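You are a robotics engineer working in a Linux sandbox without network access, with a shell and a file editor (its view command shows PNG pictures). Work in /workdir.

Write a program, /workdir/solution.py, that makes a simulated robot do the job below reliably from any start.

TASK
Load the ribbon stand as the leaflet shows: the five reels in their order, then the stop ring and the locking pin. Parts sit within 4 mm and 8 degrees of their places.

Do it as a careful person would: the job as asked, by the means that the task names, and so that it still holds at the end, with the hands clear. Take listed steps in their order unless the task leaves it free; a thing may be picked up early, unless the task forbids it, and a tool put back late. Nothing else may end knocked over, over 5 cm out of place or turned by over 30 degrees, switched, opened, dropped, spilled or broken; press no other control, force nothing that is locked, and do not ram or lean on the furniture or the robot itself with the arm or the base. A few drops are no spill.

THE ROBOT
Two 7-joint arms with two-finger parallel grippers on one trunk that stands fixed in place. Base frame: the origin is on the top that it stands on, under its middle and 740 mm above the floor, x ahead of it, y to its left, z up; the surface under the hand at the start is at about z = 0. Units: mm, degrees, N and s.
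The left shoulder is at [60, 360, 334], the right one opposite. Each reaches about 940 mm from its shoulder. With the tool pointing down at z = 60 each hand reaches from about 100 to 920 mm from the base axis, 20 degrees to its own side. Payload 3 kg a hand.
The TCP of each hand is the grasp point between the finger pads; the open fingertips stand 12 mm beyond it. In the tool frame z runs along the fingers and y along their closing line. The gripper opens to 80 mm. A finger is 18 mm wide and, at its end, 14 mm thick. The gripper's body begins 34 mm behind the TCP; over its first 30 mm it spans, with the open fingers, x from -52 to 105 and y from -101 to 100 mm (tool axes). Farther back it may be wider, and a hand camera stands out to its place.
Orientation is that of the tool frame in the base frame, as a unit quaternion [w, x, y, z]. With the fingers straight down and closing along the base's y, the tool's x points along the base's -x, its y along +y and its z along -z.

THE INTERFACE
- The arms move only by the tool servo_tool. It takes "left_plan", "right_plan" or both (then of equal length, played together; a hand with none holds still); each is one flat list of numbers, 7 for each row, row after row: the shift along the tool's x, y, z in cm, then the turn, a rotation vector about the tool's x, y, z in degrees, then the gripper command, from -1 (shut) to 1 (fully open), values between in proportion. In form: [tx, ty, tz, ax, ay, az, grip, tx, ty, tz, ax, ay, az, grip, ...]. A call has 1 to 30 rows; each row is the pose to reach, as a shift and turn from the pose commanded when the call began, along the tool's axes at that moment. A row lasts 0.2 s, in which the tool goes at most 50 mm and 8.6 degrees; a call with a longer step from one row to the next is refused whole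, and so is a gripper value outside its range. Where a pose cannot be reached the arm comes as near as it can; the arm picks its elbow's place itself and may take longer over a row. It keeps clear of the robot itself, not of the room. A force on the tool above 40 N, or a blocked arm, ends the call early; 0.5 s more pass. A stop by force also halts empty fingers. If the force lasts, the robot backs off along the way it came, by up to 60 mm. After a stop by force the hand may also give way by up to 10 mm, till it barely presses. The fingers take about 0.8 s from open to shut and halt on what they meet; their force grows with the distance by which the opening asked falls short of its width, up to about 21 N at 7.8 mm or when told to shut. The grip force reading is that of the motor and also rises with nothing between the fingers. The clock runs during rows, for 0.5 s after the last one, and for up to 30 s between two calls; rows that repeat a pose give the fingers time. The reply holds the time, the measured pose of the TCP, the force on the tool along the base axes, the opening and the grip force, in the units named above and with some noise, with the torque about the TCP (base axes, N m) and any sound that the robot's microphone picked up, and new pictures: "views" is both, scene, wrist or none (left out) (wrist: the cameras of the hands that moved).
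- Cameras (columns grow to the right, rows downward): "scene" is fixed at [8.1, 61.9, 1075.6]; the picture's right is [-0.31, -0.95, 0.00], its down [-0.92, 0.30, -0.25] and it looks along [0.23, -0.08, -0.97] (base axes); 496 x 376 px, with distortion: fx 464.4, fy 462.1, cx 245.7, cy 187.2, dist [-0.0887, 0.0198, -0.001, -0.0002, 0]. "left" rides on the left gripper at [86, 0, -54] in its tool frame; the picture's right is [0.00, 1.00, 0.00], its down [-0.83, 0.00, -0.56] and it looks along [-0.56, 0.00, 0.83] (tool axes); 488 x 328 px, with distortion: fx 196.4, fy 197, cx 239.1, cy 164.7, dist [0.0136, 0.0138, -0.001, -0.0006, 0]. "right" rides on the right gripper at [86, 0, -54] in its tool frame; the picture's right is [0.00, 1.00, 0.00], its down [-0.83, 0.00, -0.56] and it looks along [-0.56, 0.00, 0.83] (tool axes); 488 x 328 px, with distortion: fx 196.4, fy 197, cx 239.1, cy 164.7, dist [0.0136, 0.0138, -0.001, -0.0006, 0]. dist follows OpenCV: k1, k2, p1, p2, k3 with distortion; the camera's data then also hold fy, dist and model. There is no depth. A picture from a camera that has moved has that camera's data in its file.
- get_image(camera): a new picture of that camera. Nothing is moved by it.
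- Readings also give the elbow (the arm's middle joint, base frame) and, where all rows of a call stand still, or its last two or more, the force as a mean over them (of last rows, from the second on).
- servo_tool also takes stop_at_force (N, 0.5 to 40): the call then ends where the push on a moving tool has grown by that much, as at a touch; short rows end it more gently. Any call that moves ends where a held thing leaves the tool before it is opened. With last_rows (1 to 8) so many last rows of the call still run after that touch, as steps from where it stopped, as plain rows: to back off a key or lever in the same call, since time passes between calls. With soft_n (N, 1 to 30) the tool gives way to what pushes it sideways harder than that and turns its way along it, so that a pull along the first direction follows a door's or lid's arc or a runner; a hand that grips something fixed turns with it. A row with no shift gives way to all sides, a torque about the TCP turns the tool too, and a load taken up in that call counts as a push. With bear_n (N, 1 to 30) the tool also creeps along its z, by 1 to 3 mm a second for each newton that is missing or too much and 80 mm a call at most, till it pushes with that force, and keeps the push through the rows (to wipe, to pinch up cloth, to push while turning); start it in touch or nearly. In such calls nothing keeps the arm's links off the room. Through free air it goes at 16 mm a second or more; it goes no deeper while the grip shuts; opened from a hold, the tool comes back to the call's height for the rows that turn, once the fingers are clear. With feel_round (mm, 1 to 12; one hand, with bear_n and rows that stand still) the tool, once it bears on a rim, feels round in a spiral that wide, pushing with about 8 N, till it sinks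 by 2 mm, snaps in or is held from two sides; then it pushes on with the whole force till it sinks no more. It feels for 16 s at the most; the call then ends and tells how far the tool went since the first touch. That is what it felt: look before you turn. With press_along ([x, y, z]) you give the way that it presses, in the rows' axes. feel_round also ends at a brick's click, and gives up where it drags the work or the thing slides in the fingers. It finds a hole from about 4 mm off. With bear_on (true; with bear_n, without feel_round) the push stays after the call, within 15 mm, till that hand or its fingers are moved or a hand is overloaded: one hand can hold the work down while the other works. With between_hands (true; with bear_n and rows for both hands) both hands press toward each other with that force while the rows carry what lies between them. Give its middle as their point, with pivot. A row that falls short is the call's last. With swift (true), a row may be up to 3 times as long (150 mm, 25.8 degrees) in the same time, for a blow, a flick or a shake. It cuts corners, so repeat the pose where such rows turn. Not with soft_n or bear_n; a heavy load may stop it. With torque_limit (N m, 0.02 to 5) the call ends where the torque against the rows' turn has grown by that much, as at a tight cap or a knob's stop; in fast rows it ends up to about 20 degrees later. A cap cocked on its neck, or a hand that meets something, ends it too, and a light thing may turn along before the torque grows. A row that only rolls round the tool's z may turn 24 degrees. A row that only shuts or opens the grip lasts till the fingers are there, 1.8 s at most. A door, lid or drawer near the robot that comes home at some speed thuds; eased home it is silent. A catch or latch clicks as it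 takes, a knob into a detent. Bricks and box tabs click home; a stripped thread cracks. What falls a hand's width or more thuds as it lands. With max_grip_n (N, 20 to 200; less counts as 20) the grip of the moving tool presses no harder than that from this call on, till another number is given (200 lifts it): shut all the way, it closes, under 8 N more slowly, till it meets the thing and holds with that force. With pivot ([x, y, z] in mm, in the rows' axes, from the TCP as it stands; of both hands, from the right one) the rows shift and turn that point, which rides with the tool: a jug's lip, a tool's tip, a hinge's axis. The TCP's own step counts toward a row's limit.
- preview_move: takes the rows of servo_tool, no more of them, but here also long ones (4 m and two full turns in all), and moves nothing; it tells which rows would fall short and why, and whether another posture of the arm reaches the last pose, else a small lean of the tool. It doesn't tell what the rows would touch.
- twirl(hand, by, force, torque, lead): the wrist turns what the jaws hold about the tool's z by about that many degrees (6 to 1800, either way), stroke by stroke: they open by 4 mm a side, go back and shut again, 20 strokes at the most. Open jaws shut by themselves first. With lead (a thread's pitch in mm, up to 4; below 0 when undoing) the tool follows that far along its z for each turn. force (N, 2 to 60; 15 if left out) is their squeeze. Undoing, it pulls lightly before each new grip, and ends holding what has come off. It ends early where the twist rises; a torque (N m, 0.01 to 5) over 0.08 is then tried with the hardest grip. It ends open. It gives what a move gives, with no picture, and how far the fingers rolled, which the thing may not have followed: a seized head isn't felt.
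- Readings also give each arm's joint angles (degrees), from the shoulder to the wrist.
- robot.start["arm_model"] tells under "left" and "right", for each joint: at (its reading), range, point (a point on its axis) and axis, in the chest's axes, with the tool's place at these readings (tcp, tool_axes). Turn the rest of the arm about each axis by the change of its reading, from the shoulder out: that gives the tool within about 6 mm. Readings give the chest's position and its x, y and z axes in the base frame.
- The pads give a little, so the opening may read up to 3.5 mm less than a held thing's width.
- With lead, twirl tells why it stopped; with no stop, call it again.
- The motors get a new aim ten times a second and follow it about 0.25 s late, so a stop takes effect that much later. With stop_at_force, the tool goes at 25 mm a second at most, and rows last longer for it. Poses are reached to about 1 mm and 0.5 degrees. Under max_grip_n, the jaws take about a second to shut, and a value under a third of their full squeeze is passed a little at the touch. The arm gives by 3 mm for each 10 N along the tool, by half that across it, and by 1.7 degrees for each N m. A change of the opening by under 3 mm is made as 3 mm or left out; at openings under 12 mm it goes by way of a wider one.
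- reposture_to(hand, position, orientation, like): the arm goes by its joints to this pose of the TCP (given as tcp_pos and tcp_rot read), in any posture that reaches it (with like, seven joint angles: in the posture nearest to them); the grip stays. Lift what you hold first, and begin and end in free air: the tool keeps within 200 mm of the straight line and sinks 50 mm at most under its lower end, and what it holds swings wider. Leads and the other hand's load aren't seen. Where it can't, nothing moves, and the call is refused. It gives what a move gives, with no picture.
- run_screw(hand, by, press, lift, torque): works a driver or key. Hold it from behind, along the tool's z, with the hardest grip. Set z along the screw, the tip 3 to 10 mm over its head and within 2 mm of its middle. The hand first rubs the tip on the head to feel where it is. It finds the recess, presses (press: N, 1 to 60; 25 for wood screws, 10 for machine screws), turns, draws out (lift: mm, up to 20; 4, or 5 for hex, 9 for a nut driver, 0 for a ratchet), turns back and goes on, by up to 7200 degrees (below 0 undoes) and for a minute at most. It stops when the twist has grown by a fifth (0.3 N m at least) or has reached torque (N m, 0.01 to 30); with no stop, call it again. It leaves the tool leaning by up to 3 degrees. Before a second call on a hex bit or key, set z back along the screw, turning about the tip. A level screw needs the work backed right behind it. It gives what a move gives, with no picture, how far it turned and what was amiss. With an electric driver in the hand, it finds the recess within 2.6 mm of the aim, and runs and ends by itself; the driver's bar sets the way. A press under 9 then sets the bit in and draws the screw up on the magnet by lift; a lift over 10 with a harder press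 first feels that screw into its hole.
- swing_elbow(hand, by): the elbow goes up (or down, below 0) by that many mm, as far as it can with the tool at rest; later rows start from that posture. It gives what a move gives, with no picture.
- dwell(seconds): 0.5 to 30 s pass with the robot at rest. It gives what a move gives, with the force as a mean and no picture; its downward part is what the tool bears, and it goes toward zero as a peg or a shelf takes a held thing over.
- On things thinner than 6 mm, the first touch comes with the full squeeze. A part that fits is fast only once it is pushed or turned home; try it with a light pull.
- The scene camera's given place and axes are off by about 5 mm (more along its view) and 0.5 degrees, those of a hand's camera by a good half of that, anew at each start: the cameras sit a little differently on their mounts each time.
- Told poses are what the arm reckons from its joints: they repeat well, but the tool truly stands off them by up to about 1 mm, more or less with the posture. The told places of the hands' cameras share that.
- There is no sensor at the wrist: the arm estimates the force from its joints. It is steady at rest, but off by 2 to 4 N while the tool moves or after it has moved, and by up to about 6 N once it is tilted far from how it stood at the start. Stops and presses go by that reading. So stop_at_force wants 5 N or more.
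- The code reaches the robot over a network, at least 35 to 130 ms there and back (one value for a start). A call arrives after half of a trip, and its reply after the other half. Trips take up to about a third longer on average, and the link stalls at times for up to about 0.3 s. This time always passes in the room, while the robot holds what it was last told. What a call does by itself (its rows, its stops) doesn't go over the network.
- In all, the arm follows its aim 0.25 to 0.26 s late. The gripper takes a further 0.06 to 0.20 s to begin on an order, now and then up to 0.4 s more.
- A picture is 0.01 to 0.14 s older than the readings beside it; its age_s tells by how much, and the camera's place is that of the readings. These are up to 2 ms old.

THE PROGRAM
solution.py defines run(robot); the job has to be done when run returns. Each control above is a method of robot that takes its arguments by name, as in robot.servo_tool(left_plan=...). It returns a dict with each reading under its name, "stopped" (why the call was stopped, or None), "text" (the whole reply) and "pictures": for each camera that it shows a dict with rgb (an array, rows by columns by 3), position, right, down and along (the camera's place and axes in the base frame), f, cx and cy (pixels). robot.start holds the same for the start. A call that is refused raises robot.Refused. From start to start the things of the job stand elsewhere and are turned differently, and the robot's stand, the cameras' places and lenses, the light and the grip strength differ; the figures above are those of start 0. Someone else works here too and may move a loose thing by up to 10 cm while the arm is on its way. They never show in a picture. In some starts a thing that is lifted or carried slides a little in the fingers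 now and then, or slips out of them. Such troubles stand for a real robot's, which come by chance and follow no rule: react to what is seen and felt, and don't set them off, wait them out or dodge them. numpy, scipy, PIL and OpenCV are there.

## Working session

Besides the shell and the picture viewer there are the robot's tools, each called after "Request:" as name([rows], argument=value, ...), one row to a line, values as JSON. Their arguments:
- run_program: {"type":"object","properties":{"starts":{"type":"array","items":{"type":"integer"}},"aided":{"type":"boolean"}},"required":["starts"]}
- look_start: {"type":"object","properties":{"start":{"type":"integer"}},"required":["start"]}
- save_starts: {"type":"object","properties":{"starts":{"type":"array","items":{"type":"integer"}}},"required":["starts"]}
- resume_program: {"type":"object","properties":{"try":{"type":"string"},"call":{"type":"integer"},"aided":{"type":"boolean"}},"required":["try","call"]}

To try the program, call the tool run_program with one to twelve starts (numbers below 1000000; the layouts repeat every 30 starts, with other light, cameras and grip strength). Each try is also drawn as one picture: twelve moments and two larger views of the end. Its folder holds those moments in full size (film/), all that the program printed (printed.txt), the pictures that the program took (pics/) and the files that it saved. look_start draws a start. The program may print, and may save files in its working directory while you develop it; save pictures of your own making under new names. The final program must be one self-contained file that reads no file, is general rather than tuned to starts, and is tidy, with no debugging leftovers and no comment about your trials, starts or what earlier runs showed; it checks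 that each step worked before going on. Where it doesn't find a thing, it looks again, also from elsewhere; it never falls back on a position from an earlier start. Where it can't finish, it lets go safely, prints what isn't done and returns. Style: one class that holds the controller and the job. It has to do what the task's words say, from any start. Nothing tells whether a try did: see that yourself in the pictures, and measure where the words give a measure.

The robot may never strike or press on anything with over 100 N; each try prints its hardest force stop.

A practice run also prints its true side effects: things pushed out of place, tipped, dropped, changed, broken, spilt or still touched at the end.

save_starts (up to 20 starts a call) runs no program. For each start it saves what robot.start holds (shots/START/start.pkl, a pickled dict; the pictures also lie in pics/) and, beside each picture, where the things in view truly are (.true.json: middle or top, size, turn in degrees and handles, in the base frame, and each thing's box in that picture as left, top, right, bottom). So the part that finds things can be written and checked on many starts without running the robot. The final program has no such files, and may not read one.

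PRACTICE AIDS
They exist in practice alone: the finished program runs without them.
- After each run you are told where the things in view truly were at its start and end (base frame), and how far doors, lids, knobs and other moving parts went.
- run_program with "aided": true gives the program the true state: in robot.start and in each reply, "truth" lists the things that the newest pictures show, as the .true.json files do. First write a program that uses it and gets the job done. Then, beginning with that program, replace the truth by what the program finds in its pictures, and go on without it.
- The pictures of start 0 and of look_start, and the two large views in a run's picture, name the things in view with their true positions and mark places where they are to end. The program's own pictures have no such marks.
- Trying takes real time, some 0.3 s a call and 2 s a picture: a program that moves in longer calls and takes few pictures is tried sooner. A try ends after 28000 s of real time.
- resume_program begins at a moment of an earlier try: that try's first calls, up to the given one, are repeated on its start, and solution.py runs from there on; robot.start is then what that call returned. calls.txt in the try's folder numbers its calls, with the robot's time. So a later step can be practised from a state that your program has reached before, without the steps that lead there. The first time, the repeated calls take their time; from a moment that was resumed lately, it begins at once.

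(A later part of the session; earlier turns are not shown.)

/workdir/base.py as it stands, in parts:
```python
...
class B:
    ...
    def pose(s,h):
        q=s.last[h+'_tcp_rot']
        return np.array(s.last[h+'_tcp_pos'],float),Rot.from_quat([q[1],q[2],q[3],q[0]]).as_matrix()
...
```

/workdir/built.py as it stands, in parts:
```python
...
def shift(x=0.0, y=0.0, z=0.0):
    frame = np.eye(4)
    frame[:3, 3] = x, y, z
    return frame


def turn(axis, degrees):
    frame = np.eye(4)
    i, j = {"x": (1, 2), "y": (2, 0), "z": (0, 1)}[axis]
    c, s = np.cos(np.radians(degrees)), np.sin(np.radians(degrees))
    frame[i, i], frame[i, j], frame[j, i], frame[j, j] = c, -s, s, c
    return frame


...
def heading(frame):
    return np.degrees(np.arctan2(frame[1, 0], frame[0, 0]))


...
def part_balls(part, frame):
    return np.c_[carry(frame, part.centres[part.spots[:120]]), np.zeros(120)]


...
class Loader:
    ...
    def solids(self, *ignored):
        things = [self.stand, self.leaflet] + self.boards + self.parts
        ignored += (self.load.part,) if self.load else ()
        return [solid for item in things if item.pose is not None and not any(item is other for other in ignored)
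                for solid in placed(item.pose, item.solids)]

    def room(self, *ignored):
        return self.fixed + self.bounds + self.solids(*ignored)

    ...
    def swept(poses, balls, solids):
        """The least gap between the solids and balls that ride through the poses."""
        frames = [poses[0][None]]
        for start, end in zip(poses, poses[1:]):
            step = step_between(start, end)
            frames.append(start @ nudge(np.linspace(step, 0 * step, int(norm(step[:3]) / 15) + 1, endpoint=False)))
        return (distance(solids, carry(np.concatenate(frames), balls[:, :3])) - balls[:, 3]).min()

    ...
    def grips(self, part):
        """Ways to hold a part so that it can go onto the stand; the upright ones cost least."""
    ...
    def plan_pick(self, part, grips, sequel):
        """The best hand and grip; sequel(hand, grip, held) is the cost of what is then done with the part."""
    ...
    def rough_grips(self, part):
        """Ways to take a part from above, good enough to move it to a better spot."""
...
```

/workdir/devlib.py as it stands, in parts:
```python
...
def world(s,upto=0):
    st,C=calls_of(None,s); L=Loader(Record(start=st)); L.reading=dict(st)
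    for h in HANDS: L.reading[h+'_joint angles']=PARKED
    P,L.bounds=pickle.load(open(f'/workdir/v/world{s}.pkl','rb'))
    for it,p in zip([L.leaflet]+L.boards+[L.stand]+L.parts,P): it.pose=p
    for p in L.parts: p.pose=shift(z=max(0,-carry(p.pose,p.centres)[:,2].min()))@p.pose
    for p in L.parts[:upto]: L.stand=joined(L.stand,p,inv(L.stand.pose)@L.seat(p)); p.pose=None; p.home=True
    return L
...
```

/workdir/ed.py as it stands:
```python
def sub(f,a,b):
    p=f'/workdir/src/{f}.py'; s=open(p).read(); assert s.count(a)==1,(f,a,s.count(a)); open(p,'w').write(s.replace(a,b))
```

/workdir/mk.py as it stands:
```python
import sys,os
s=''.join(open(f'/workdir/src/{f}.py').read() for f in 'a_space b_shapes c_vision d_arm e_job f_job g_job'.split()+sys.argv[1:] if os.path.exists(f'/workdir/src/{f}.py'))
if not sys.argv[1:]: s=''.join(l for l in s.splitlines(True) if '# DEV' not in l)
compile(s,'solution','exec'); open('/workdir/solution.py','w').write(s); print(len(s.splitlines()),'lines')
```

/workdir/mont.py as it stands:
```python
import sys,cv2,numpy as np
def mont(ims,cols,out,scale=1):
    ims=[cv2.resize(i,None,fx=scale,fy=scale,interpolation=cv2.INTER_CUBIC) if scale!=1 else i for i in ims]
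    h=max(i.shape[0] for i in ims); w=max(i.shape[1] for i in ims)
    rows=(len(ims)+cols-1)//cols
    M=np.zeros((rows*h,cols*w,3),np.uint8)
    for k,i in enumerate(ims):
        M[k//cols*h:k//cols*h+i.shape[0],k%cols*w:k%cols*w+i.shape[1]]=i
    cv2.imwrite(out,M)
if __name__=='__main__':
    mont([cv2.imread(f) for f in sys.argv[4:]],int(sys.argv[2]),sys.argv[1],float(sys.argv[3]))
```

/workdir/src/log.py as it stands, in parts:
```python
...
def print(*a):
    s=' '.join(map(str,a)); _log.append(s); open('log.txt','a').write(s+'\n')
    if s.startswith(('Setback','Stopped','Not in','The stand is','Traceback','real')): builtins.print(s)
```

```bash
cd /workdir && cat devlib.py feas.py src/log.py src/truth.py src/spy.py
```

```text
import pickle,json,time,sys,glob,os
def source(files='a_space b_shapes c_vision d_arm e_job f_job g_job'.split()):
    import os
    return ''.join(open(f'/workdir/src/{f}.py').read() for f in files if os.path.exists(f'/workdir/src/{f}.py'))
exec(compile(source(),'/workdir/built.py','exec')); open('/workdir/built.py','w').write(source())
from mont import mont
exec(open('/workdir/src/truth.py').read())
def view_of(pic,tool=np.eye(4),opening=80,mount=np.eye(4)):
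    told=inv(tool)@told_eye(pic); v=make_view(pic,Record(told=told,place=told@mount,gains=np.ones(3,np.float32)),opening); v.rgb=pic['rgb']; return v
def grid_rays(v,sc=2):
    H,W=v.image.shape[:2]; uv=np.stack(np.meshgrid((np.arange(W*sc)+.5)/sc-.5,(np.arange(H*sc)+.5)/sc-.5),-1)
    K=np.array([[v.focal[0],0,v.centre[0]],[0,v.focal[1],v.centre[1]],[0,0,1]])
    p=cv2.undistortPoints(uv.reshape(-1,1,2),K,np.array(v.dist)).reshape(uv.shape)
    return np.dstack([p,np.ones(p.shape[:2])])@v.eye[:3,:3].T
def big(v,sc=2): return cv2.resize(v.rgb[:,:,::-1],None,fx=sc,fy=sc,interpolation=cv2.INTER_CUBIC)
def overlay(v,solids,sc=2,im=None,col=(255,0,255)):
    im=big(v,sc) if im is None else im; R=grid_rays(v,sc)
    for s in solids:
        m=np.isfinite(first_hit([s],v.eye[:3,3],R)).astype(np.uint8); im[(m-cv2.erode(m,np.ones((3,3))))>0]=col
    return im
def run_dir(d,s=None): return sorted(glob.glob('/workdir/runs/%s_start%s'%('*' if d is None else '%03d'%d,'*' if s is None else s)))[0]
def calls_of(d,s=None): return pickle.load(open(run_dir(d,s)+'/calls.pkl','rb'))
def load_run(d,s=None,mounts=None):
    st,C=calls_of(d,s); last=st; V=[]
    for i,(n,k,r) in enumerate(C):
        if isinstance(r,str): continue
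        if n=='get_image':
            h=k['camera']
            if h=='scene': continue
            w,x,y,z=last[h+'_tcp_rot']; T=shift(*last[h+'_tcp_pos']); T[:3,:3]=Rotation.from_quat([x,y,z,w]).as_matrix()
            v=view_of(r['pictures'][h],T,last[h+'_gripper_width'],nudge((mounts or {}).get(h,np.zeros(6)))); v.hand=h; v.call=i+1; v.width=last[h+'_gripper_width']; v.pic=r['pictures'][h]
            v.truth={t['name']:t for t in r.get('truth') or []}; v.boards=[t for t in r.get('truth') or [] if t['name']=='parts board']; V.append(v)
        elif 'time' in r: last=r
    return V
def show(v,item,pose,others=[],sc=4,half=60,im=None):
    pts,uv,n,ln=outline(item,pose,v,others); im=big(v,sc) if im is None else im
    for p in uv: cv2.circle(im,tuple(np.round(((p+.5)*sc-.5)*16).astype(int)),16,(255,0,255),-1,cv2.LINE_AA,4)
    if not half: return im
    c=np.clip(uv.mean(0) if len(uv) else v.centre,half,np.array(v.image.shape[1::-1])-half).astype(int)
    return im[(c[1]-half)*sc:(c[1]+half)*sc,(c[0]-half)*sc:(c[0]+half)*sc]

def tool_of(r,h):
    w,x,y,z=r[h+'_tcp_rot']; T=shift(*r[h+'_tcp_pos']); T[:3,:3]=Rotation.from_quat([x,y,z,w]).as_matrix(); return T
def cal_run(d,s=None):
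    """views of a run, calibrated as the program does"""
    st,C=calls_of(d,s); V=load_run(d,s); cams={}
    for h in HANDS:
        told=inv(tool_of(st,h))@told_eye(st['pictures'][h]); cam=cams[h]=Record(told=told,place=told,gains=np.ones(3,np.float32))
        f=f'/workdir/v/cam_{run_dir(d,s).split("start")[-1]}_{h}.pkl'
        if os.path.exists(f): cams[h]=pickle.load(open(f,'rb')); continue
        cam.share=calibrate(cam,[make_view(v.pic,cam,v.width) for v in V[:4] if v.hand==h],80.); pickle.dump(cam,open(f,'wb'))
    for v in V: vars(v).update(vars(make_view(v.pic,cams[v.hand],v.width)))
    return V,cams,st
PAL=np.array([(0,0,255),(0,215,255),(0,140,0),(200,120,255),(255,60,0),(0,60,130),(0,255,150),(0,130,255),(150,200,235),(40,40,40),(255,255,255),(0,0,0),(170,200,150)],np.float32)
def classes(v):
    m=v.maps.copy(); m[WHITE]=0; m[BRASS]*=.45; return (PAL[m.argmax(0)]*m.max(0)[...,None]+(1-m.max(0)[...,None])*np.array([128,0,128])).astype(np.uint8)
def world(s,upto=0):
    st,C=calls_of(None,s); L=Loader(Record(start=st)); L.reading=dict(st)
    for h in HANDS: L.reading[h+'_joint angles']=PARKED
    P,L.bounds=pickle.load(open(f'/workdir/v/world{s}.pkl','rb'))
    for it,p in zip([L.leaflet]+L.boards+[L.stand]+L.parts,P): it.pose=p
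    for p in L.parts: p.pose=shift(z=max(0,-carry(p.pose,p.centres)[:,2].min()))@p.pose
    for p in L.parts[:upto]: L.stand=joined(L.stand,p,inv(L.stand.pose)@L.seat(p)); p.pose=None; p.home=True
    return L
def plot(L,extra=[]):
    xs,ys=np.arange(760,-100,-2.),np.arange(620,-620,-2.); G=np.dstack(np.meshgrid(xs,ys,[0.],indexing='ij')); im=np.full(G.shape[:2]+(3,),255,np.uint8)
    for z,c in ((8,(150,200,235)),(40,(120,120,120)),(100,(60,60,60))): im[distance(L.room()[1:],G+[0,0,z])<0]=c
    for p in L.parts:
        if p.pose is not None:
            for q in carry(p.pose,p.centres[::3]): cv2.circle(im,(int((620-q[1])/2),int((760-q[0])/2)),0,PAL[p.colour].tolist())
    return im
def state(d,s,call,hand,upto,load=None):
    """offline Loader at a call of a run"""
    L=world(s,upto); st,C=calls_of(d,s); L.reading=[r for n,k,r in C[:call] if not isinstance(r,str) and 'left_tcp_pos' in r][-1]; L.hand=hand
    if load is not None:
        p=L.parts[upto]; L.load=Record(part=p,frame=load,width=L.width(),setbacks=0)
    return L
from devlib import *
np.set_printoptions(suppress=True,linewidth=190,precision=1)
starts=eval(sys.argv[1]); moved=len(sys.argv)>2; rng=np.random.default_rng(int(sys.argv[2]) if moved else 0)
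for s in starts:
    L=world(s)
    if moved:
        for k in range(500):
            Q=L.stand.pose@nudge(np.r_[rng.uniform(60,100)*circle()[rng.integers(48)],0,0,0,rng.uniform(-15,15)])
            if distance(L.room(L.stand)[1:],carry(Q,L.stand.centres)).min()>5: L.stand.pose=Q; break
    t=time.process_time(); out='%d %s yaw %.0f:'%(s,L.stand.pose[:2,3],heading(L.stand.pose))
    for p in L.parts:
        plan=L.plan_fetch(p); out+=' %s%.1f'%(plan.hand[0] if plan.cost<np.inf else '',plan.cost)
        if plan.cost>10:
            spots=[x for x in L.good_spots(p) if x[0]<plan.cost-3]; d=L.plan_shift(p,spots) if spots else None
            out+='(detour %s -> %s)'%(d and '%.1f'%d.cost+(' %s %s o%.0f'%(d.hand,np.array(d.grip.key),d.opening) if d.cost<np.inf else ''),spots and '%.1f %s n%d'%(spots[0][0],spots[0][1][:2,3],len(spots)))
        elif p is L.pin: out+=str(plan.grip.key)
        if p is L.pin and plan.cost>12: d=L.plan_drag(p); out+=" drag %.1f"%d.cost+(" %s %s"%(d.grip.key,d.grip.pull[:2,3]) if d.cost<np.inf else "")
        if plan.cost<np.inf: L.hand=plan.hand
        p.pose=L.seat(p)@shift(-(L.depth(p)-p.width-8)*(p is not L.pin)); p.on_rod=True; q=L.plan_push(p); out+='/%.1f'%q.cost
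        L.stand=joined(L.stand,p,inv(L.stand.pose)@L.seat(p)); p.pose=None; p.on_rod=False
    print(out,'t%.0f'%(time.process_time()-t),flush=True)


np.set_printoptions(suppress=True,linewidth=200,precision=1)
def logged(L,robot):
    def wrap(name,after=None,before=None):
        f=getattr(L,name)
        def g(*a,**k):
            if before: before(*a,**k)
            r=f(*a,**k)
            if after: after(r,*a,**k)
            return r
        setattr(L,name,g)
    def located(P,item,views,play,seeds=None):
        kind={id(LOOSE):'loose',id(FURNITURE):'furn',id(HELD):'held',id(SLIDING):'rod',id(LEANING):'rod'}[id(play)]+('*' if seeds is None else '')
        if kind.endswith('*') and P is not None and not robot.truth: return
        sh,ra,ar,fits=getattr(L,'last',(0,0,0,0)); msg='   [%d] %s %s n%d share %.2f ratio %.2f area %d %s'%(len(robot.calls),kind,item.name,len(views),sh,ra,ar,[float(f) for f in fits] if fits else '')
        if P is None: msg+=' REJECTED'
        elif seeds is not None and kind!='rod': msg+=' d%s'%step_between(seeds[0],P)
        elif kind=='rod': msg+=' seat%s'%step_between(L.seat(item),P)
        t=robot.truth.get(true_name(item))
        if P is not None and t and item.name not in('board','leaflet'):
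            c=(P@shift(PIN_TIP-23))[:3,3] if item is L.pin else (P@shift(z=59))[:3,3] if item is L.stand else P[:3,3]
            msg+=' ERR%s'%(c-t['centre'])+(' yaw %.1f'%((heading(P)-t['yaw']+180)%360-180) if item is L.stand else ' tilt %.1f/%d'%(np.degrees(np.arccos(np.clip(-P[2,0],-1,1))),t['tilt']))
        print(msg)
    wrap('locate',located)
    def felt(r,goal,touch=None,stride=5.):
        if touch and (r or stride<5):
            print('   [%d] glide %s left %s force %s'%(len(robot.calls),'STOP' if r else 'ok',(goal-L.tool())[:3,3],np.array(L.reading[L.hand+'_ft_force'])))
    wrap('glide',felt)
    def head(name):
        def f(*a):
            msg='[%d] t%.0f %s'%(len(robot.calls),L.reading['time'],name)
            for x in a:
                if hasattr(x,'name'): msg+=' '+x.name
                elif hasattr(x,'cost'):
                    msg+=' %s cost %.1f'%(x.hand,x.cost)
                    if hasattr(x,'opening'): msg+=' key %s open %.0f tool z %s'%(np.array(x.grip.key),x.opening,x.grip.tool[:3,2]*10)
            print(msg)
        return f
    for n in 'drag survey pick hang insert_pin push_home set_down release clear_away'.split(): wrap(n,before=head(n))
    def snap():
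        import copy
        d={k:v for k,v in vars(L).items() if not callable(v) and k not in('robot','overview','viewpoints','reading')}
        d=copy.deepcopy(d); d['overview']=L.overview; d['reading']={k:v for k,v in L.reading.items() if k!='pictures'}; STATES[len(robot.calls)+BASE]=d
    wrap('advance',before=snap)
    return L
STATES={}; BASE=0
def save_states():
    for d in STATES.values():
        for v in d['overview']: v.maps=None; v.image=v.image.astype(np.float16)
    pickle.dump(STATES,open('states.pkl','wb'))
def body(robot):
    L=logged(Loader(robot),robot)
    try: L.run()
    finally: save_states(); pickle.dump([(it.name,it.pose) for it in [L.leaflet]+L.boards+[L.stand]+L.parts],open('world.pkl','wb'))
run=spied(body)
import builtins
_log=[]
def print(*a):
    s=' '.join(map(str,a)); _log.append(s); open('log.txt','a').write(s+'\n')
    if s.startswith(('Setback','Stopped','Not in','The stand is','Traceback','real')): builtins.print(s)
def true_pose(t):
    n=t['name']; c=t['centre']
    if n=='ribbon stand': return shift(c[0],c[1],c[2]-59)@turn('z',t['yaw'])
    if n=='parts board': return shift(c[0],c[1],0)@turn('z',t['yaw']+90)
    if n=='stand leaflet': return shift(c[0],c[1],0)@turn('z',t['yaw']+90)@shift(-96)
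    if n=='locking pin': return shift(*c)@turn('z',t['yaw']-90)@turn('y',90-t['tilt'])@shift(-(PIN_TIP-23))
    return shift(*c)@turn('z',t['yaw']+90)@turn('y',90-t['tilt'])
def true_name(item): return {'stand':'ribbon stand','leaflet':'stand leaflet','board':'parts board'}.get(item.name,item.name.replace(' reel',' ribbon reel'))



import pickle, time, traceback
class Spy:
    def __init__(s,robot):
        s.r=robot; s.start=robot.start; s.Refused=robot.Refused; s.calls=[]; s.truth={}; s.boards=[]; s.note(robot.start)
    def note(s,rep):
        for t in rep.get('truth') or []:
            if t['name']=='parts board':
                s.boards=[b for b in s.boards if norm(np.subtract(b['centre'],t['centre']))>120]+[t]
            else: s.truth[t['name']]=t
    def __getattr__(s,name):
        f=getattr(s.r,name)
        def g(**kw):
            try: rep=f(**kw)
            except s.Refused as e:
                s.calls.append((name,kw,str(e))); print('REFUSED',name,e); raise
            s.calls.append((name,kw,rep)); s.note(rep)
            if rep.get("stopped") and "as much as was asked" not in rep["stopped"]: print('  [%d] stopped:'%len(s.calls),rep['stopped'][:200])
            elif 'out of reach' in rep.get('text',''): print('  [%d] text:'%len(s.calls),[l for l in rep['text'].splitlines() if 'out of reach' in l])
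            return rep
        return g
    def save(s): pickle.dump((s.start,s.calls),open('calls.pkl','wb'))
def spied(body):
    def run(robot):
        spy=Spy(robot); t=time.time(); c=time.process_time()
        try: body(spy)
        except Exception: print(traceback.format_exc())
        spy.save(); print('real %.0f cpu %.0f calls %d pics %d'%(time.time()-t,time.process_time()-c,len(spy.calls),sum(c[0]=='get_image' for c in spy.calls)))
    return run
```

```bash
cd /workdir && export OMP_NUM_THREADS=1 OPENBLAS_NUM_THREADS=1 && cat > r1.py <<'E'
from devlib import *
np.set_printoptions(suppress=True,linewidth=190,precision=1)
for s in (30,34,49,38,50,52,58,47,51):
    L=world(s,6); p=L.pin
    b=part_balls(p,np.eye(4))
    print(s,'pin',p.pose[:3,3],'axis',p.pose[:3,0],'gap now',[round(float(L.swept([shift(z=z)@p.pose],b,L.room(p)[1:])),1) for z in (0,6,12,16,20)])
    now=p.pose
    for yaw,way in itertools.product((0,90,180,270),(40,90)):
        frame = shift(*now[:3, 3]) @ turn("z", heading(now) + yaw)
        pull = shift(*frame[:3, 1] * way)
        g=L.swept([now, pull @ now], b, L.room(p)[1:])
        p.pose=pull@now
        rg=L.rough_grips(p)
        c=L.plan_pick(p, rg[:40], lambda *_: 0).cost if g>-6 else -1
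        p.pose=now
        print('   ',yaw,way,'%.1f'%g,'%.1f'%c,len(rg))
E
python3 r1.py
```

```text
30 pin [433.3 271.9   9.6] axis [ 0.9 -0.3 -0. ] gap now [-3.6, -2.0, 1.3, 3.9, 6.3]
    0 40 -3.6 0.7 900
    0 90 -3.6 0.8 900
    90 40 -3.6 inf 900
    90 90 -3.6 1.2 900
    180 40 -7.8 -1.0 900
    180 90 -7.8 -1.0 900
    270 40 -7.4 -1.0 900
    270 90 -7.4 -1.0 900
34 pin [465.9 251.8   9.9] axis [-0.3 -0.9 -0. ] gap now [-3.6, -1.5, 2.9, 5.5, 7.6]
    0 40 -3.6 0.5 900
    0 90 -3.6 0.6 900
    90 40 -3.6 0.6 900
    90 90 -3.6 0.5 900
    180 40 -7.9 -1.0 900
    180 90 -7.9 -1.0 900
    270 40 -7.9 -1.0 900
    270 90 -7.9 -1.0 900
49 pin [480.8 115.8   9.6] axis [-0.3 -1.  -0. ] gap now [-3.1, -1.8, 3.5, 6.8, 9.2]
    0 40 -3.1 inf 900
    0 90 -14.4 -1.0 900
    90 40 -3.1 1.3 900
    90 90 -3.1 0.6 900
    180 40 -7.8 -1.0 900
    180 90 -7.8 -1.0 900
    270 40 -7.8 -1.0 900
    270 90 -7.8 -1.0 900
38 pin [304.4 -28.8   9.6] axis [ 1. -0. -0.] gap now [12.5, 12.8, 14.6, 16.9, 18.7]
    0 40 12.5 inf 900
    0 90 -5.5 inf 900
    90 40 -2.2 inf 900
    90 90 -6.0 inf 900
    180 40 -6.0 inf 900
    180 90 -6.0 inf 900
    270 40 12.5 inf 900
    270 90 12.5 inf 900
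50 pin [504.7  79.5   9.6] axis [-0.9  0.4 -0. ] gap now [1.9, 1.9, 4.6, 8.4, 12.4]
    0 40 -6.4 -1.0 900
    0 90 -6.1 -1.0 900
    90 40 -14.9 -1.0 900
    90 90 -15.0 -1.0 900
    180 40 -5.3 inf 900
    180 90 -6.8 -1.0 900
    270 40 -7.8 -1.0 900
    270 90 -7.8 -1.0 900
52 pin [279.6  39.7  12. ] axis [ 0.3 -0.9  0.4] gap now [3.2, 6.8, 8.9, 11.9, 15.4]
    0 40 3.2 2.9 980
    0 90 3.2 0.5 980
    90 40 3.2 2.4 980
    90 90 -7.8 -1.0 980
    180 40 -5.9 inf 980
    180 90 -5.9 inf 980
    270 40 -5.9 inf 980
    270 90 -5.9 inf 980
58 pin [210.2 141.5  38.9] axis [-0. -0. -1.] gap now [-7.7, -6.1, -0.1, 3.9, 7.9]
    0 40 -7.7 -1.0 1620
    0 90 -7.7 -1.0 1620
    90 40 -7.7 -1.0 1620
    90 90 -7.7 -1.0 1620
    180 40 -7.7 -1.0 1620
    180 90 -7.7 -1.0 1620
    270 40 -7.7 -1.0 1620
    270 90 -7.7 -1.0 1620
47 pin [465.9 140.2  12.2] axis [ 0.9  0.4 -0.2] gap now [1.7, 1.7, 5.0, 7.0, 10.3]
    0 40 -7.7 -1.0 952
    0 90 -8.0 -1.0 952
    90 40 0.9 inf 952
    90 90 0.8 inf 952
    180 40 1.7 0.5 952
    180 90 -9.4 -1.0 952
    270 40 -12.6 -1.0 952
    270 90 -14.9 -1.0 952
51 pin [489.2 262.8   9.6] axis [-0.2 -1.  -0. ] gap now [-1.0, -1.0, 1.3, 4.2, 6.5]
    0 40 -1.0 0.5 900
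    0 90 -1.0 0.7 900
    90 40 -1.0 inf 900
    90 90 -1.0 0.6 900
    180 40 -7.8 -1.0 900
    180 90 -7.8 -1.0 900
    270 40 -7.8 -1.0 900
    270 90 -7.8 -1.0 900
```

```bash
cd /workdir && export OMP_NUM_THREADS=1 OPENBLAS_NUM_THREADS=1 && python3 - <<'E'
from ed import sub
sub('e_job','LIFT = shift(z=12) ','LIFT = shift(z=18) ')
sub('e_job',"part_balls(part, held), self.room(part)) < 0:","part_balls(part, held), self.room(part)) < -1:")
sub('e_job',"np.maximum(0, 10 - between) / 4\n","np.maximum(0, 10 - between) / 4 + 8 * (between < 0)\n")
sub('e_job',"""            cost = abs(pitch) / 15 + abs(aside) / 4 + lying * (4 * abs(np.sin(np.radians(2 * yaw))) + 6 * abs(np.sin(np.radians(yaw))))
""","""            aslant, endwise = np.abs(np.sin(np.radians([2 * yaw, yaw]))) * lying
            cost = abs(pitch) / 15 + abs(aside) / 4 + 4 * aslant + (6 if part is self.pin else 1) * endwise
""")
sub('e_job',"""        now, solids, grips = pin.pose, self.room(pin), []
""","""        now, solids, balls, grips = pin.pose, self.room(pin), part_balls(pin, np.eye(4)), []
""")
sub('e_job',"""            if self.swept([now, pull @ now], part_balls(pin, np.eye(4)), solids[1:]) < -2:
""","""            if self.swept([now, pull @ now], balls, solids[1:]) < min(0, self.swept([now], balls, solids[1:])) - 1:
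""")
sub('e_job',"""self.grips(part), sequel)


    def plan_drag""","""self.grips(part), sequel)

    def plan_drag""")
E
(python3 feas.py "range(30,45)" > f1.txt &  python3 feas.py "range(45,60)" > f2.txt; wait); cat f1.txt f2.txt
```

```text
30 [372.9 -68.6] yaw 35: r2.0/0.2 r0.5/0.2 l1.1/0.5 l0.9/0.5 l2.0/0.5 r1.1/0.2 inf(detour inf -> 5.8 [520. 360.] n8) drag 4.0 (0, 0) [13.9 37.5]/0.4 t22
31 [278.4 -91.1] yaw -42: l3.1/0.3 l1.5/0.3 l0.5/0.3 l1.9/0.3 l1.8/0.3 r2.4/0.6 l7.6(45, 0)/0.4 t5
32 [332.3 -67. ] yaw 28: l1.2/0.5 r1.2/0.3 l1.1/0.5 r1.2/0.3 l2.4/0.5 r1.2/0.3 r1.3(90, 0)/0.4 t3
33 [ 323.3 -116.6] yaw -155: l7.0/0.9 l1.8/0.9 l0.6/0.9 l1.6/0.9 l19.2(detour 7.5 right [ 90 -50] o42 -> 0.6 [500. 280.] n8)/0.9 l4.0/0.9 inf(detour 5.6 right [ 0 20] o35 -> 6.2 [400. 320.] n8) drag 9.2 (270, 15) [35.4 18.6]/0.3 t62
34 [279.4 -94.5] yaw 156: l2.5/0.7 l1.8/0.7 l0.6/0.7 l1.6/0.7 l2.7/0.7 r2.9/1.0 inf(detour 10.6 left [140   0] o37 -> 6.5 [560. 300.] n8) drag 3.9 (0, 0) [ 38.  -12.5]/0.5 t28
35 [323.8 -87.1] yaw 159: l2.9/0.7 l1.8/0.7 l0.7/0.6 r2.2/0.9 l2.6/0.6 r2.3/0.9 r6.3(45, 0)/0.5 t5
36 [311.8 -93.6] yaw 167: l3.4/0.6 l2.6/0.6 l0.7/0.6 l2.3/0.6 l1.9/0.6 r3.2/0.9 inf(detour 7.1 left [90  0] o62 -> 6.5 [540. 280.] n8) drag 6.7 (270, 0) [89.6 -8.5]/0.5 t25
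37 [ 366.3 -136.7] yaw -98: l5.5/0.3 l1.0/0.3 l0.5/0.3 l1.4/0.3 r16.4(detour 7.3 right [270 -50] o42 -> 0.5 [500. 300.] n8)/0.6 l2.8/0.3 inf(detour inf -> 6.8 [500. 300.] n8) drag 7.8 (0, 0) [11.5 38.3]/0.3 t57
38 [ 301.4 -108.1] yaw 158: l3.0/0.7 l2.0/0.7 l0.6/0.6 l1.9/0.6 l1.9/0.6 r3.1/0.9 inf(detour 11.1 right [270 -50] o62 -> 6.0 [420.   0.] n8) drag inf/0.5 t20
39 [274.1 -95.4] yaw -3: r2.9/0.7 l1.3/0.4 l0.5/0.4 l0.7/0.4 l3.6/0.4 l1.2/0.3 r9.2(30, 0)/0.5 t4
40 [230.7 -93.4] yaw 146: r4.2/1.2 r2.6/1.2 l1.6/1.0 l2.2/1.0 l2.3/1.0 r3.2/1.2 r7.2(40, 0)/0.5 t8
41 [284.4 -75.2] yaw 15: r2.4/0.8 r0.6/0.8 l1.1/0.5 r1.1/0.4 l2.8/0.4 r1.1/0.4 r1.3(90, 0)/0.4 t5
42 [357.7 -45.2] yaw 156: l1.3/1.0 r1.3/0.7 l1.3/1.0 r1.3/0.7 l2.7/0.9 r1.3/0.6 r1.9(90, 0)/0.2 t5
43 [313.9 -68.3] yaw -18: l2.4/0.3 r1.1/0.6 l1.1/0.3 r5.0/0.5 l17.6(detour 4.2 left [90 20] o43 -> 0.6 [500. 300.] n8)/0.3 r1.2/0.5 l6.9(30, 0)/0.4 t13
44 [368.5 -44.8] yaw -175: l3.4/0.6 l1.6/0.6 l0.6/0.6 l1.0/0.6 l1.9/0.6 r2.4/0.9 r18.7(detour 10.4 right [ 10 -35] o36 -> 6.4 [560. 340.] n8) drag 16.3 (90, -30) [  1.2 -90. ]/0.5 t62
45 [275.7 -44.7] yaw 144: l2.7/1.7 r1.9/1.3 l2.7/1.5 r1.9/1.1 l4.0/1.2 r2.0/0.7 r2.3(75, 0)/0.8 t8
46 [279.6 -79.7] yaw -145: r7.1/1.2 l2.9/0.9 l0.8/0.9 l1.4/0.9 l2.1/0.9 l4.7/0.9 r7.4(40, 0)/0.5 t9
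47 [349.4   6.2] yaw 25: l1.1/0.5 r1.2/0.3 l1.1/0.5 r1.1/0.3 l1.2/0.5 r2.2/0.2 inf(detour 6.9 right [160   0] o37 -> 5.3 [ 400. -440.] n8) drag 3.8 (180, 0) [ 14.8 -37.2]/0.4 t15
48 [ 363.7 -120.4] yaw -97: l3.7/0.3 l0.5/0.3 l0.6/0.3 l0.5/0.3 l2.9/0.3 l1.5/0.3 r8.3(35, 0)/0.5 t6
49 [ 255.6 -137.4] yaw 152: r4.5/1.0 l1.3/0.7 l0.6/0.7 l1.0/0.7 l3.8/0.7 l1.3/0.7 inf(detour 10.7 left [130   0] o38 -> 6.9 [540. 280.] n8) drag 5.8 (90, 0) [12.3 38.1]/0.2 t17
50 [262.3 -89.9] yaw 22: l1.2/0.5 r1.5/0.8 l1.1/0.5 l0.7/0.5 l2.8/0.5 r1.8/0.4 inf(detour 3.1 left [0 0] o35 -> 5.9 [440. -40.] n8) drag inf/0.5 t11
51 [342.2 -34.1] yaw 42: l1.1/0.5 r1.1/0.2 l1.0/0.5 r1.1/0.2 l2.4/0.5 r1.1/0.2 inf(detour inf -> 6.4 [320. 420.] n8) drag 3.9 (0, 0) [39.1 -8.6]/0.5 t24
52 [247.7 -22.6] yaw -10: l1.2/0.5 r1.2/0.8 l1.1/0.5 r1.4/0.5 l16.9(detour 4.0 left [270  20] o42 -> 1.1 [500. 340.] n8)/0.4 r2.8/0.5 inf(detour 8.9 right [160  20] o37 -> 6.0 [500. 340.] n8) drag inf/0.3 t26
53 [320.  -82.1] yaw 17: r2.3/0.8 r0.6/0.6 l1.1/0.4 r1.1/0.4 l3.4/0.4 r1.1/0.3 r1.3(90, 0)/0.4 t4
54 [292.1 -87.4] yaw -165: l5.4/0.9 l1.8/0.9 l0.6/0.9 l1.8/0.9 l1.9/0.9 l3.0/0.9 r8.0(50, 0)/0.5 t8
55 [297.9 -79.7] yaw -110: l2.4/0.4 l2.1/0.4 l0.5/0.4 l0.8/0.4 l1.8/0.3 l4.6/0.3 l7.2(35, 0)/0.3 t5
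56 [285.2 -71.2] yaw 6: r2.3/0.7 r0.6/0.7 l1.1/0.4 r1.2/0.4 l2.4/0.4 r1.2/0.4 r6.7(40, 0)/0.4 t3
57 [ 197.  -127.4] yaw 139: l5.6/0.9 l2.4/0.9 l0.7/0.9 l2.2/0.9 l19.7(detour 4.5 left [90 20] o42 -> 0.6 [380. -80.] n8)/0.9 r3.8/1.2 r6.9(35, 0)/0.5 t15
58 [ 327.9 -154.9] yaw -178: l5.4/1.0 l1.9/1.0 l0.6/1.0 l1.5/1.0 l21.0(detour 6.5 left [90 20] o42 -> 0.6 [500. 240.] n8)/0.9 l4.8/0.9 r4.4(75, 0)/0.5 t30
59 [241.5 -60.3] yaw 160: l3.1/1.2 l2.5/1.2 l1.2/1.2 l2.0/1.2 l2.9/1.1 r2.5/1.4 r2.9(90, 0)/0.5 t8
```

```bash
cd /workdir && python3 mk.py truth spy log
```

```text
1529 lines
```

Request:
run_program(starts=[33,37,38,43,44,47,50,58], aided=true)

```text
start 33: the program ran to its end; ended at 596 s after 327 calls; force stops 0; side effects: none; picture: runs/023_start33/film.png
truly, at the start (base frame, mm): ribbon stand middle [323.0, -116.0, 59.0], turned -155.0 degrees; red ribbon reel middle [388.0, -410.0, 39.0], turned 180.0 degrees; gold ribbon reel middle [275.0, 55.0, 39.0], turned 177.0 degrees; green ribbon reel middle [303.0, -320.0, 39.0], turned 180.0 degrees; pink ribbon reel middle [369.0, 140.0, 39.0], turned 177.0 degrees; blue ribbon reel middle [218.0, -410.0, 39.0], turned 180.0 degrees; stop ring middle [190.0, 60.0, 30.0], turned 177.0 degrees; locking pin middle [285.0, 278.0, 10.0], turned -61.0 degrees; stand leaflet middle [559.0, -96.0, 133.0], turned -91.0 degrees
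truly, at the end (base frame, mm): ribbon stand middle [323.0, -117.0, 59.0], turned -154.0 degrees; red ribbon reel middle [379.0, -90.0, 95.0], turned -64.0 degrees; gold ribbon reel middle [358.0, -100.0, 95.0], turned -63.0 degrees; green ribbon reel middle [337.0, -110.0, 95.0], turned -64.0 degrees; pink ribbon reel middle [317.0, -120.0, 95.0], turned -64.0 degrees; blue ribbon reel middle [296.0, -130.0, 95.0], turned -64.0 degrees; stop ring middle [279.0, -138.0, 95.0], turned -64.0 degrees; locking pin middle [265.0, -144.0, 114.0], turned 64.0 degrees
Setback: the locking pin slipped out of the fingers.
The stand is loaded.
real 715 cpu 120 calls 327 pics 66

start 37: the program ran to its end; ended at 650 s after 326 calls; force stops 0; side effects: none; picture: runs/023_start37/film.png
truly, at the start (base frame, mm): ribbon stand middle [367.0, -135.0, 59.0], turned -98.0 degrees; red ribbon reel middle [389.0, -439.0, 39.0], turned 178.0 degrees; gold ribbon reel middle [285.0, 60.0, 39.0], turned 180.0 degrees; green ribbon reel middle [308.0, -346.0, 39.0], turned 178.0 degrees; pink ribbon reel middle [375.0, 150.0, 39.0], turned 180.0 degrees; blue ribbon reel middle [219.0, -432.0, 39.0], turned 178.0 degrees; stop ring middle [200.0, 60.0, 30.0], turned -180.0 degrees; locking pin middle [277.0, 227.0, 10.0], turned -96.0 degrees; stand leaflet middle [565.0, -130.0, 133.0], turned -90.0 degrees; parts board middle [306.0, -391.0, 8.0], turned -92.0 degrees
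truly, at the end (base frame, mm): ribbon stand middle [367.0, -135.0, 59.0], turned -98.0 degrees; red ribbon reel middle [375.0, -74.0, 95.0], turned -8.0 degrees; gold ribbon reel middle [372.0, -97.0, 95.0], turned -8.0 degrees; green ribbon reel middle [369.0, -120.0, 95.0], turned -8.0 degrees; pink ribbon reel middle [366.0, -142.0, 95.0], turned -8.0 degrees; blue ribbon reel middle [363.0, -165.0, 95.0], turned -8.0 degrees; stop ring middle [360.0, -184.0, 95.0], turned -8.0 degrees; locking pin middle [356.0, -199.0, 114.0], turned -9.0 degrees
Setback: the blue reel slipped out of the fingers.
Setback: the locking pin has moved.
The stand is loaded.
real 823 cpu 193 calls 326 pics 67

start 38: the program ran to its end; ended at 481 s after 284 calls; force stops 0; side effects: none; picture: runs/023_start38/film.png
truly, at the start (base frame, mm): ribbon stand middle [301.0, -107.0, 59.0], turned 158.0 degrees; red ribbon reel middle [434.0, -370.0, 39.0], turned -174.0 degrees; gold ribbon reel middle [330.0, 125.0, 39.0], turned -173.0 degrees; green ribbon reel middle [339.0, -290.0, 39.0], turned -174.0 degrees; pink ribbon reel middle [408.0, 225.0, 39.0], turned -173.0 degrees; blue ribbon reel middle [265.0, -389.0, 39.0], turned -174.0 degrees; stop ring middle [246.0, 114.0, 30.0], turned -173.0 degrees; locking pin middle [317.0, -27.0, 10.0], turned 89.0 degrees; stand leaflet middle [609.0, -74.0, 133.0], turned -91.0 degrees; parts board middle [329.0, 175.0, 8.0], turned -83.0 degrees
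truly, at the end (base frame, mm): ribbon stand middle [301.0, -105.0, 59.0], turned 157.0 degrees; red ribbon reel middle [358.0, -129.0, 95.0], turned 67.0 degrees; gold ribbon reel middle [337.0, -120.0, 95.0], turned -113.0 degrees; green ribbon reel middle [316.0, -111.0, 95.0], turned 67.0 degrees; pink ribbon reel middle [295.0, -102.0, 95.0], turned -113.0 degrees; blue ribbon reel middle [274.0, -93.0, 95.0], turned -113.0 degrees; stop ring middle [256.0, -86.0, 95.0], turned -113.0 degrees; locking pin middle [243.0, -78.0, 114.0], turned 126.0 degrees
Setback: there is no room for the fingers round the locking pin.
The stand is loaded.
real 509 cpu 64 calls 284 pics 57

start 43: the program ran to its end; ended at 723 s after 350 calls; force stops 0; side effects: none; picture: runs/023_start43/film.png
truly, at the start (base frame, mm): ribbon stand middle [316.0, -68.0, 59.0], turned -18.0 degrees; red ribbon reel middle [389.0, -375.0, 39.0], turned 179.0 degrees; gold ribbon reel middle [315.0, 176.0, 39.0], turned -90.0 degrees; green ribbon reel middle [306.0, -283.0, 39.0], turned 179.0 degrees; pink ribbon reel middle [225.0, 266.0, 39.0], turned -90.0 degrees; blue ribbon reel middle [219.0, -371.0, 39.0], turned 179.0 degrees; stop ring middle [314.0, 91.0, 30.0], turned -90.0 degrees; locking pin middle [423.0, 202.0, 10.0], turned 80.0 degrees; stand leaflet middle [565.0, -80.0, 133.0], turned -90.0 degrees
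truly, at the end (base frame, mm): ribbon stand middle [316.0, -68.0, 59.0], turned -18.0 degrees; red ribbon reel middle [257.0, -49.0, 95.0], turned -108.0 degrees; gold ribbon reel middle [279.0, -56.0, 95.0], turned 72.0 degrees; green ribbon reel middle [300.0, -63.0, 95.0], turned 72.0 degrees; pink ribbon reel middle [322.0, -70.0, 95.0], turned 72.0 degrees; blue ribbon reel middle [344.0, -77.0, 95.0], turned -108.0 degrees; stop ring middle [362.0, -83.0, 95.0], turned 72.0 degrees; locking pin middle [376.0, -88.0, 114.0], turned 103.0 degrees
Setback: the locking pin has moved.
Setback: the locking pin has moved.
Setback: the locking pin has moved.
The stand is loaded.
real 818 cpu 190 calls 350 pics 66

start 44: the program ran to its end; ended at 693 s after 353 calls; force stops 0; side effects: none; picture: runs/023_start44/film.png
truly, at the start (base frame, mm): ribbon stand middle [369.0, -45.0, 59.0], turned -175.0 degrees; red ribbon reel middle [438.0, -379.0, 39.0], turned -177.0 degrees; gold ribbon reel middle [335.0, 110.0, 39.0], turned 180.0 degrees; green ribbon reel middle [348.0, -294.0, 39.0], turned -177.0 degrees; pink ribbon reel middle [425.0, 200.0, 39.0], turned 180.0 degrees; blue ribbon reel middle [268.0, -389.0, 39.0], turned -177.0 degrees; stop ring middle [250.0, 110.0, 30.0], turned 180.0 degrees; locking pin middle [261.0, 406.0, 10.0], turned 1.0 degrees; stand leaflet middle [616.0, -103.0, 133.0], turned -91.0 degrees; parts board middle [340.0, 160.0, 8.0], turned -90.0 degrees; parts board middle [350.0, -339.0, 8.0], turned -87.0 degrees
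truly, at the end (base frame, mm): ribbon stand middle [369.0, -44.0, 59.0], turned -175.0 degrees; red ribbon reel middle [430.0, -39.0, 95.0], turned 95.0 degrees; gold ribbon reel middle [407.0, -41.0, 95.0], turned -85.0 degrees; green ribbon reel middle [384.0, -42.0, 95.0], turned -85.0 degrees; pink ribbon reel middle [362.0, -44.0, 95.0], turned -85.0 degrees; blue ribbon reel middle [339.0, -46.0, 95.0], turned -85.0 degrees; stop ring middle [320.0, -48.0, 95.0], turned -85.0 degrees; locking pin middle [304.0, -47.0, 114.0], turned -163.0 degrees
Setback: the red reel slipped out of the fingers.
Setback: the red reel slipped out of the fingers.
The stand is loaded.
real 839 cpu 236 calls 353 pics 73

start 47: the program ran to its end; ended at 580 s after 305 calls; force stops 0; side effects: none; picture: runs/023_start47/film.png
truly, at the start (base frame, mm): ribbon stand middle [351.0, 8.0, 59.0], turned 25.0 degrees; red ribbon reel middle [441.0, -260.0, 39.0], turned -176.0 degrees; gold ribbon reel middle [314.0, 206.0, 39.0], turned 179.0 degrees; green ribbon reel middle [351.0, -175.0, 39.0], turned -176.0 degrees; pink ribbon reel middle [405.0, 294.0, 39.0], turned 179.0 degrees; blue ribbon reel middle [272.0, -271.0, 39.0], turned -176.0 degrees; stop ring middle [229.0, 207.0, 30.0], turned 179.0 degrees; locking pin middle [480.0, 147.0, 8.0], turned -65.0 degrees; stand leaflet middle [615.0, 20.0, 133.0], turned -90.0 degrees; parts board middle [320.0, 256.0, 8.0], turned -91.0 degrees; parts board middle [354.0, -220.0, 8.0], turned -86.0 degrees
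truly, at the end (base frame, mm): ribbon stand middle [351.0, 8.0, 59.0], turned 25.0 degrees; red ribbon reel middle [294.0, -18.0, 95.0], turned 114.0 degrees; gold ribbon reel middle [315.0, -9.0, 95.0], turned -65.0 degrees; green ribbon reel middle [336.0, 1.0, 95.0], turned 114.0 degrees; pink ribbon reel middle [357.0, 11.0, 95.0], turned -65.0 degrees; blue ribbon reel middle [378.0, 20.0, 95.0], turned 114.0 degrees; stop ring middle [395.0, 28.0, 95.0], turned 115.0 degrees; locking pin middle [410.0, 32.0, 114.0], turned -154.0 degrees
Setback: the locking pin has moved.
Setback: there is no room for the fingers round the locking pin.
The stand is loaded.
real 639 cpu 114 calls 305 pics 62

start 50: the program ran to its end; ended at 487 s after 291 calls; force stops 0; side effects: none; picture: runs/023_start50/film.png
truly, at the start (base frame, mm): ribbon stand middle [264.0, -88.0, 59.0], turned 22.0 degrees; red ribbon reel middle [425.0, -349.0, 39.0], turned -173.0 degrees; gold ribbon reel middle [329.0, 118.0, 39.0], turned 171.0 degrees; green ribbon reel middle [330.0, -270.0, 39.0], turned -173.0 degrees; pink ribbon reel middle [432.0, 192.0, 39.0], turned 171.0 degrees; blue ribbon reel middle [256.0, -370.0, 39.0], turned -173.0 degrees; stop ring middle [245.0, 131.0, 30.0], turned 171.0 degrees; locking pin middle [494.0, 87.0, 10.0], turned -114.0 degrees; stand leaflet middle [615.0, -80.0, 133.0], turned -90.0 degrees; parts board middle [342.0, 166.0, 8.0], turned -99.0 degrees
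truly, at the end (base frame, mm): ribbon stand middle [264.0, -88.0, 59.0], turned 23.0 degrees; red ribbon reel middle [207.0, -111.0, 95.0], turned 111.0 degrees; gold ribbon reel middle [228.0, -103.0, 95.0], turned -67.0 degrees; green ribbon reel middle [249.0, -94.0, 95.0], turned 112.0 degrees; pink ribbon reel middle [270.0, -85.0, 95.0], turned 112.0 degrees; blue ribbon reel middle [292.0, -76.0, 95.0], turned 113.0 degrees; stop ring middle [309.0, -69.0, 95.0], turned -68.0 degrees; locking pin middle [322.0, -61.0, 114.0], turned 157.0 degrees
Setback: the locking pin has slid in the fingers.
The stand is loaded.
real 509 cpu 49 calls 291 pics 57

start 58: the program ran to its end; ended at 498 s after 286 calls; force stops 0; side effects: none; picture: runs/023_start58/film.png
truly, at the start (base frame, mm): ribbon stand middle [328.0, -154.0, 59.0], turned -178.0 degrees; red ribbon reel middle [383.0, -411.0, 39.0], turned 177.0 degrees; gold ribbon reel middle [250.0, 44.0, 39.0], turned 170.0 degrees; green ribbon reel middle [304.0, -317.0, 39.0], turned 177.0 degrees; pink ribbon reel middle [354.0, 118.0, 39.0], turned 170.0 degrees; blue ribbon reel middle [214.0, -402.0, 39.0], turned 177.0 degrees; stop ring middle [166.0, 59.0, 30.0], turned 170.0 degrees; locking pin middle [211.0, 142.0, 28.0], turned -100.0 degrees; stand leaflet middle [565.0, -141.0, 133.0], turned -89.0 degrees; parts board middle [301.0, -361.0, 8.0], turned -93.0 degrees; parts board middle [263.0, 93.0, 8.0], turned -100.0 degrees
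truly, at the end (base frame, mm): ribbon stand middle [328.0, -155.0, 59.0], turned -177.0 degrees; red ribbon reel middle [390.0, -151.0, 95.0], turned -87.0 degrees; gold ribbon reel middle [367.0, -153.0, 95.0], turned -87.0 degrees; green ribbon reel middle [344.0, -154.0, 95.0], turned -87.0 degrees; pink ribbon reel middle [321.0, -155.0, 95.0], turned -87.0 degrees; blue ribbon reel middle [298.0, -156.0, 95.0], turned 93.0 degrees; stop ring middle [279.0, -157.0, 95.0], turned -87.0 degrees; locking pin middle [264.0, -157.0, 114.0], turned 7.0 degrees
Setback: the hand met something on its way.
Setback: the hand met something on its way.
Setback: the hand met something on its way.
The stand is loaded.
real 553 cpu 70 calls 286 pics 59
```

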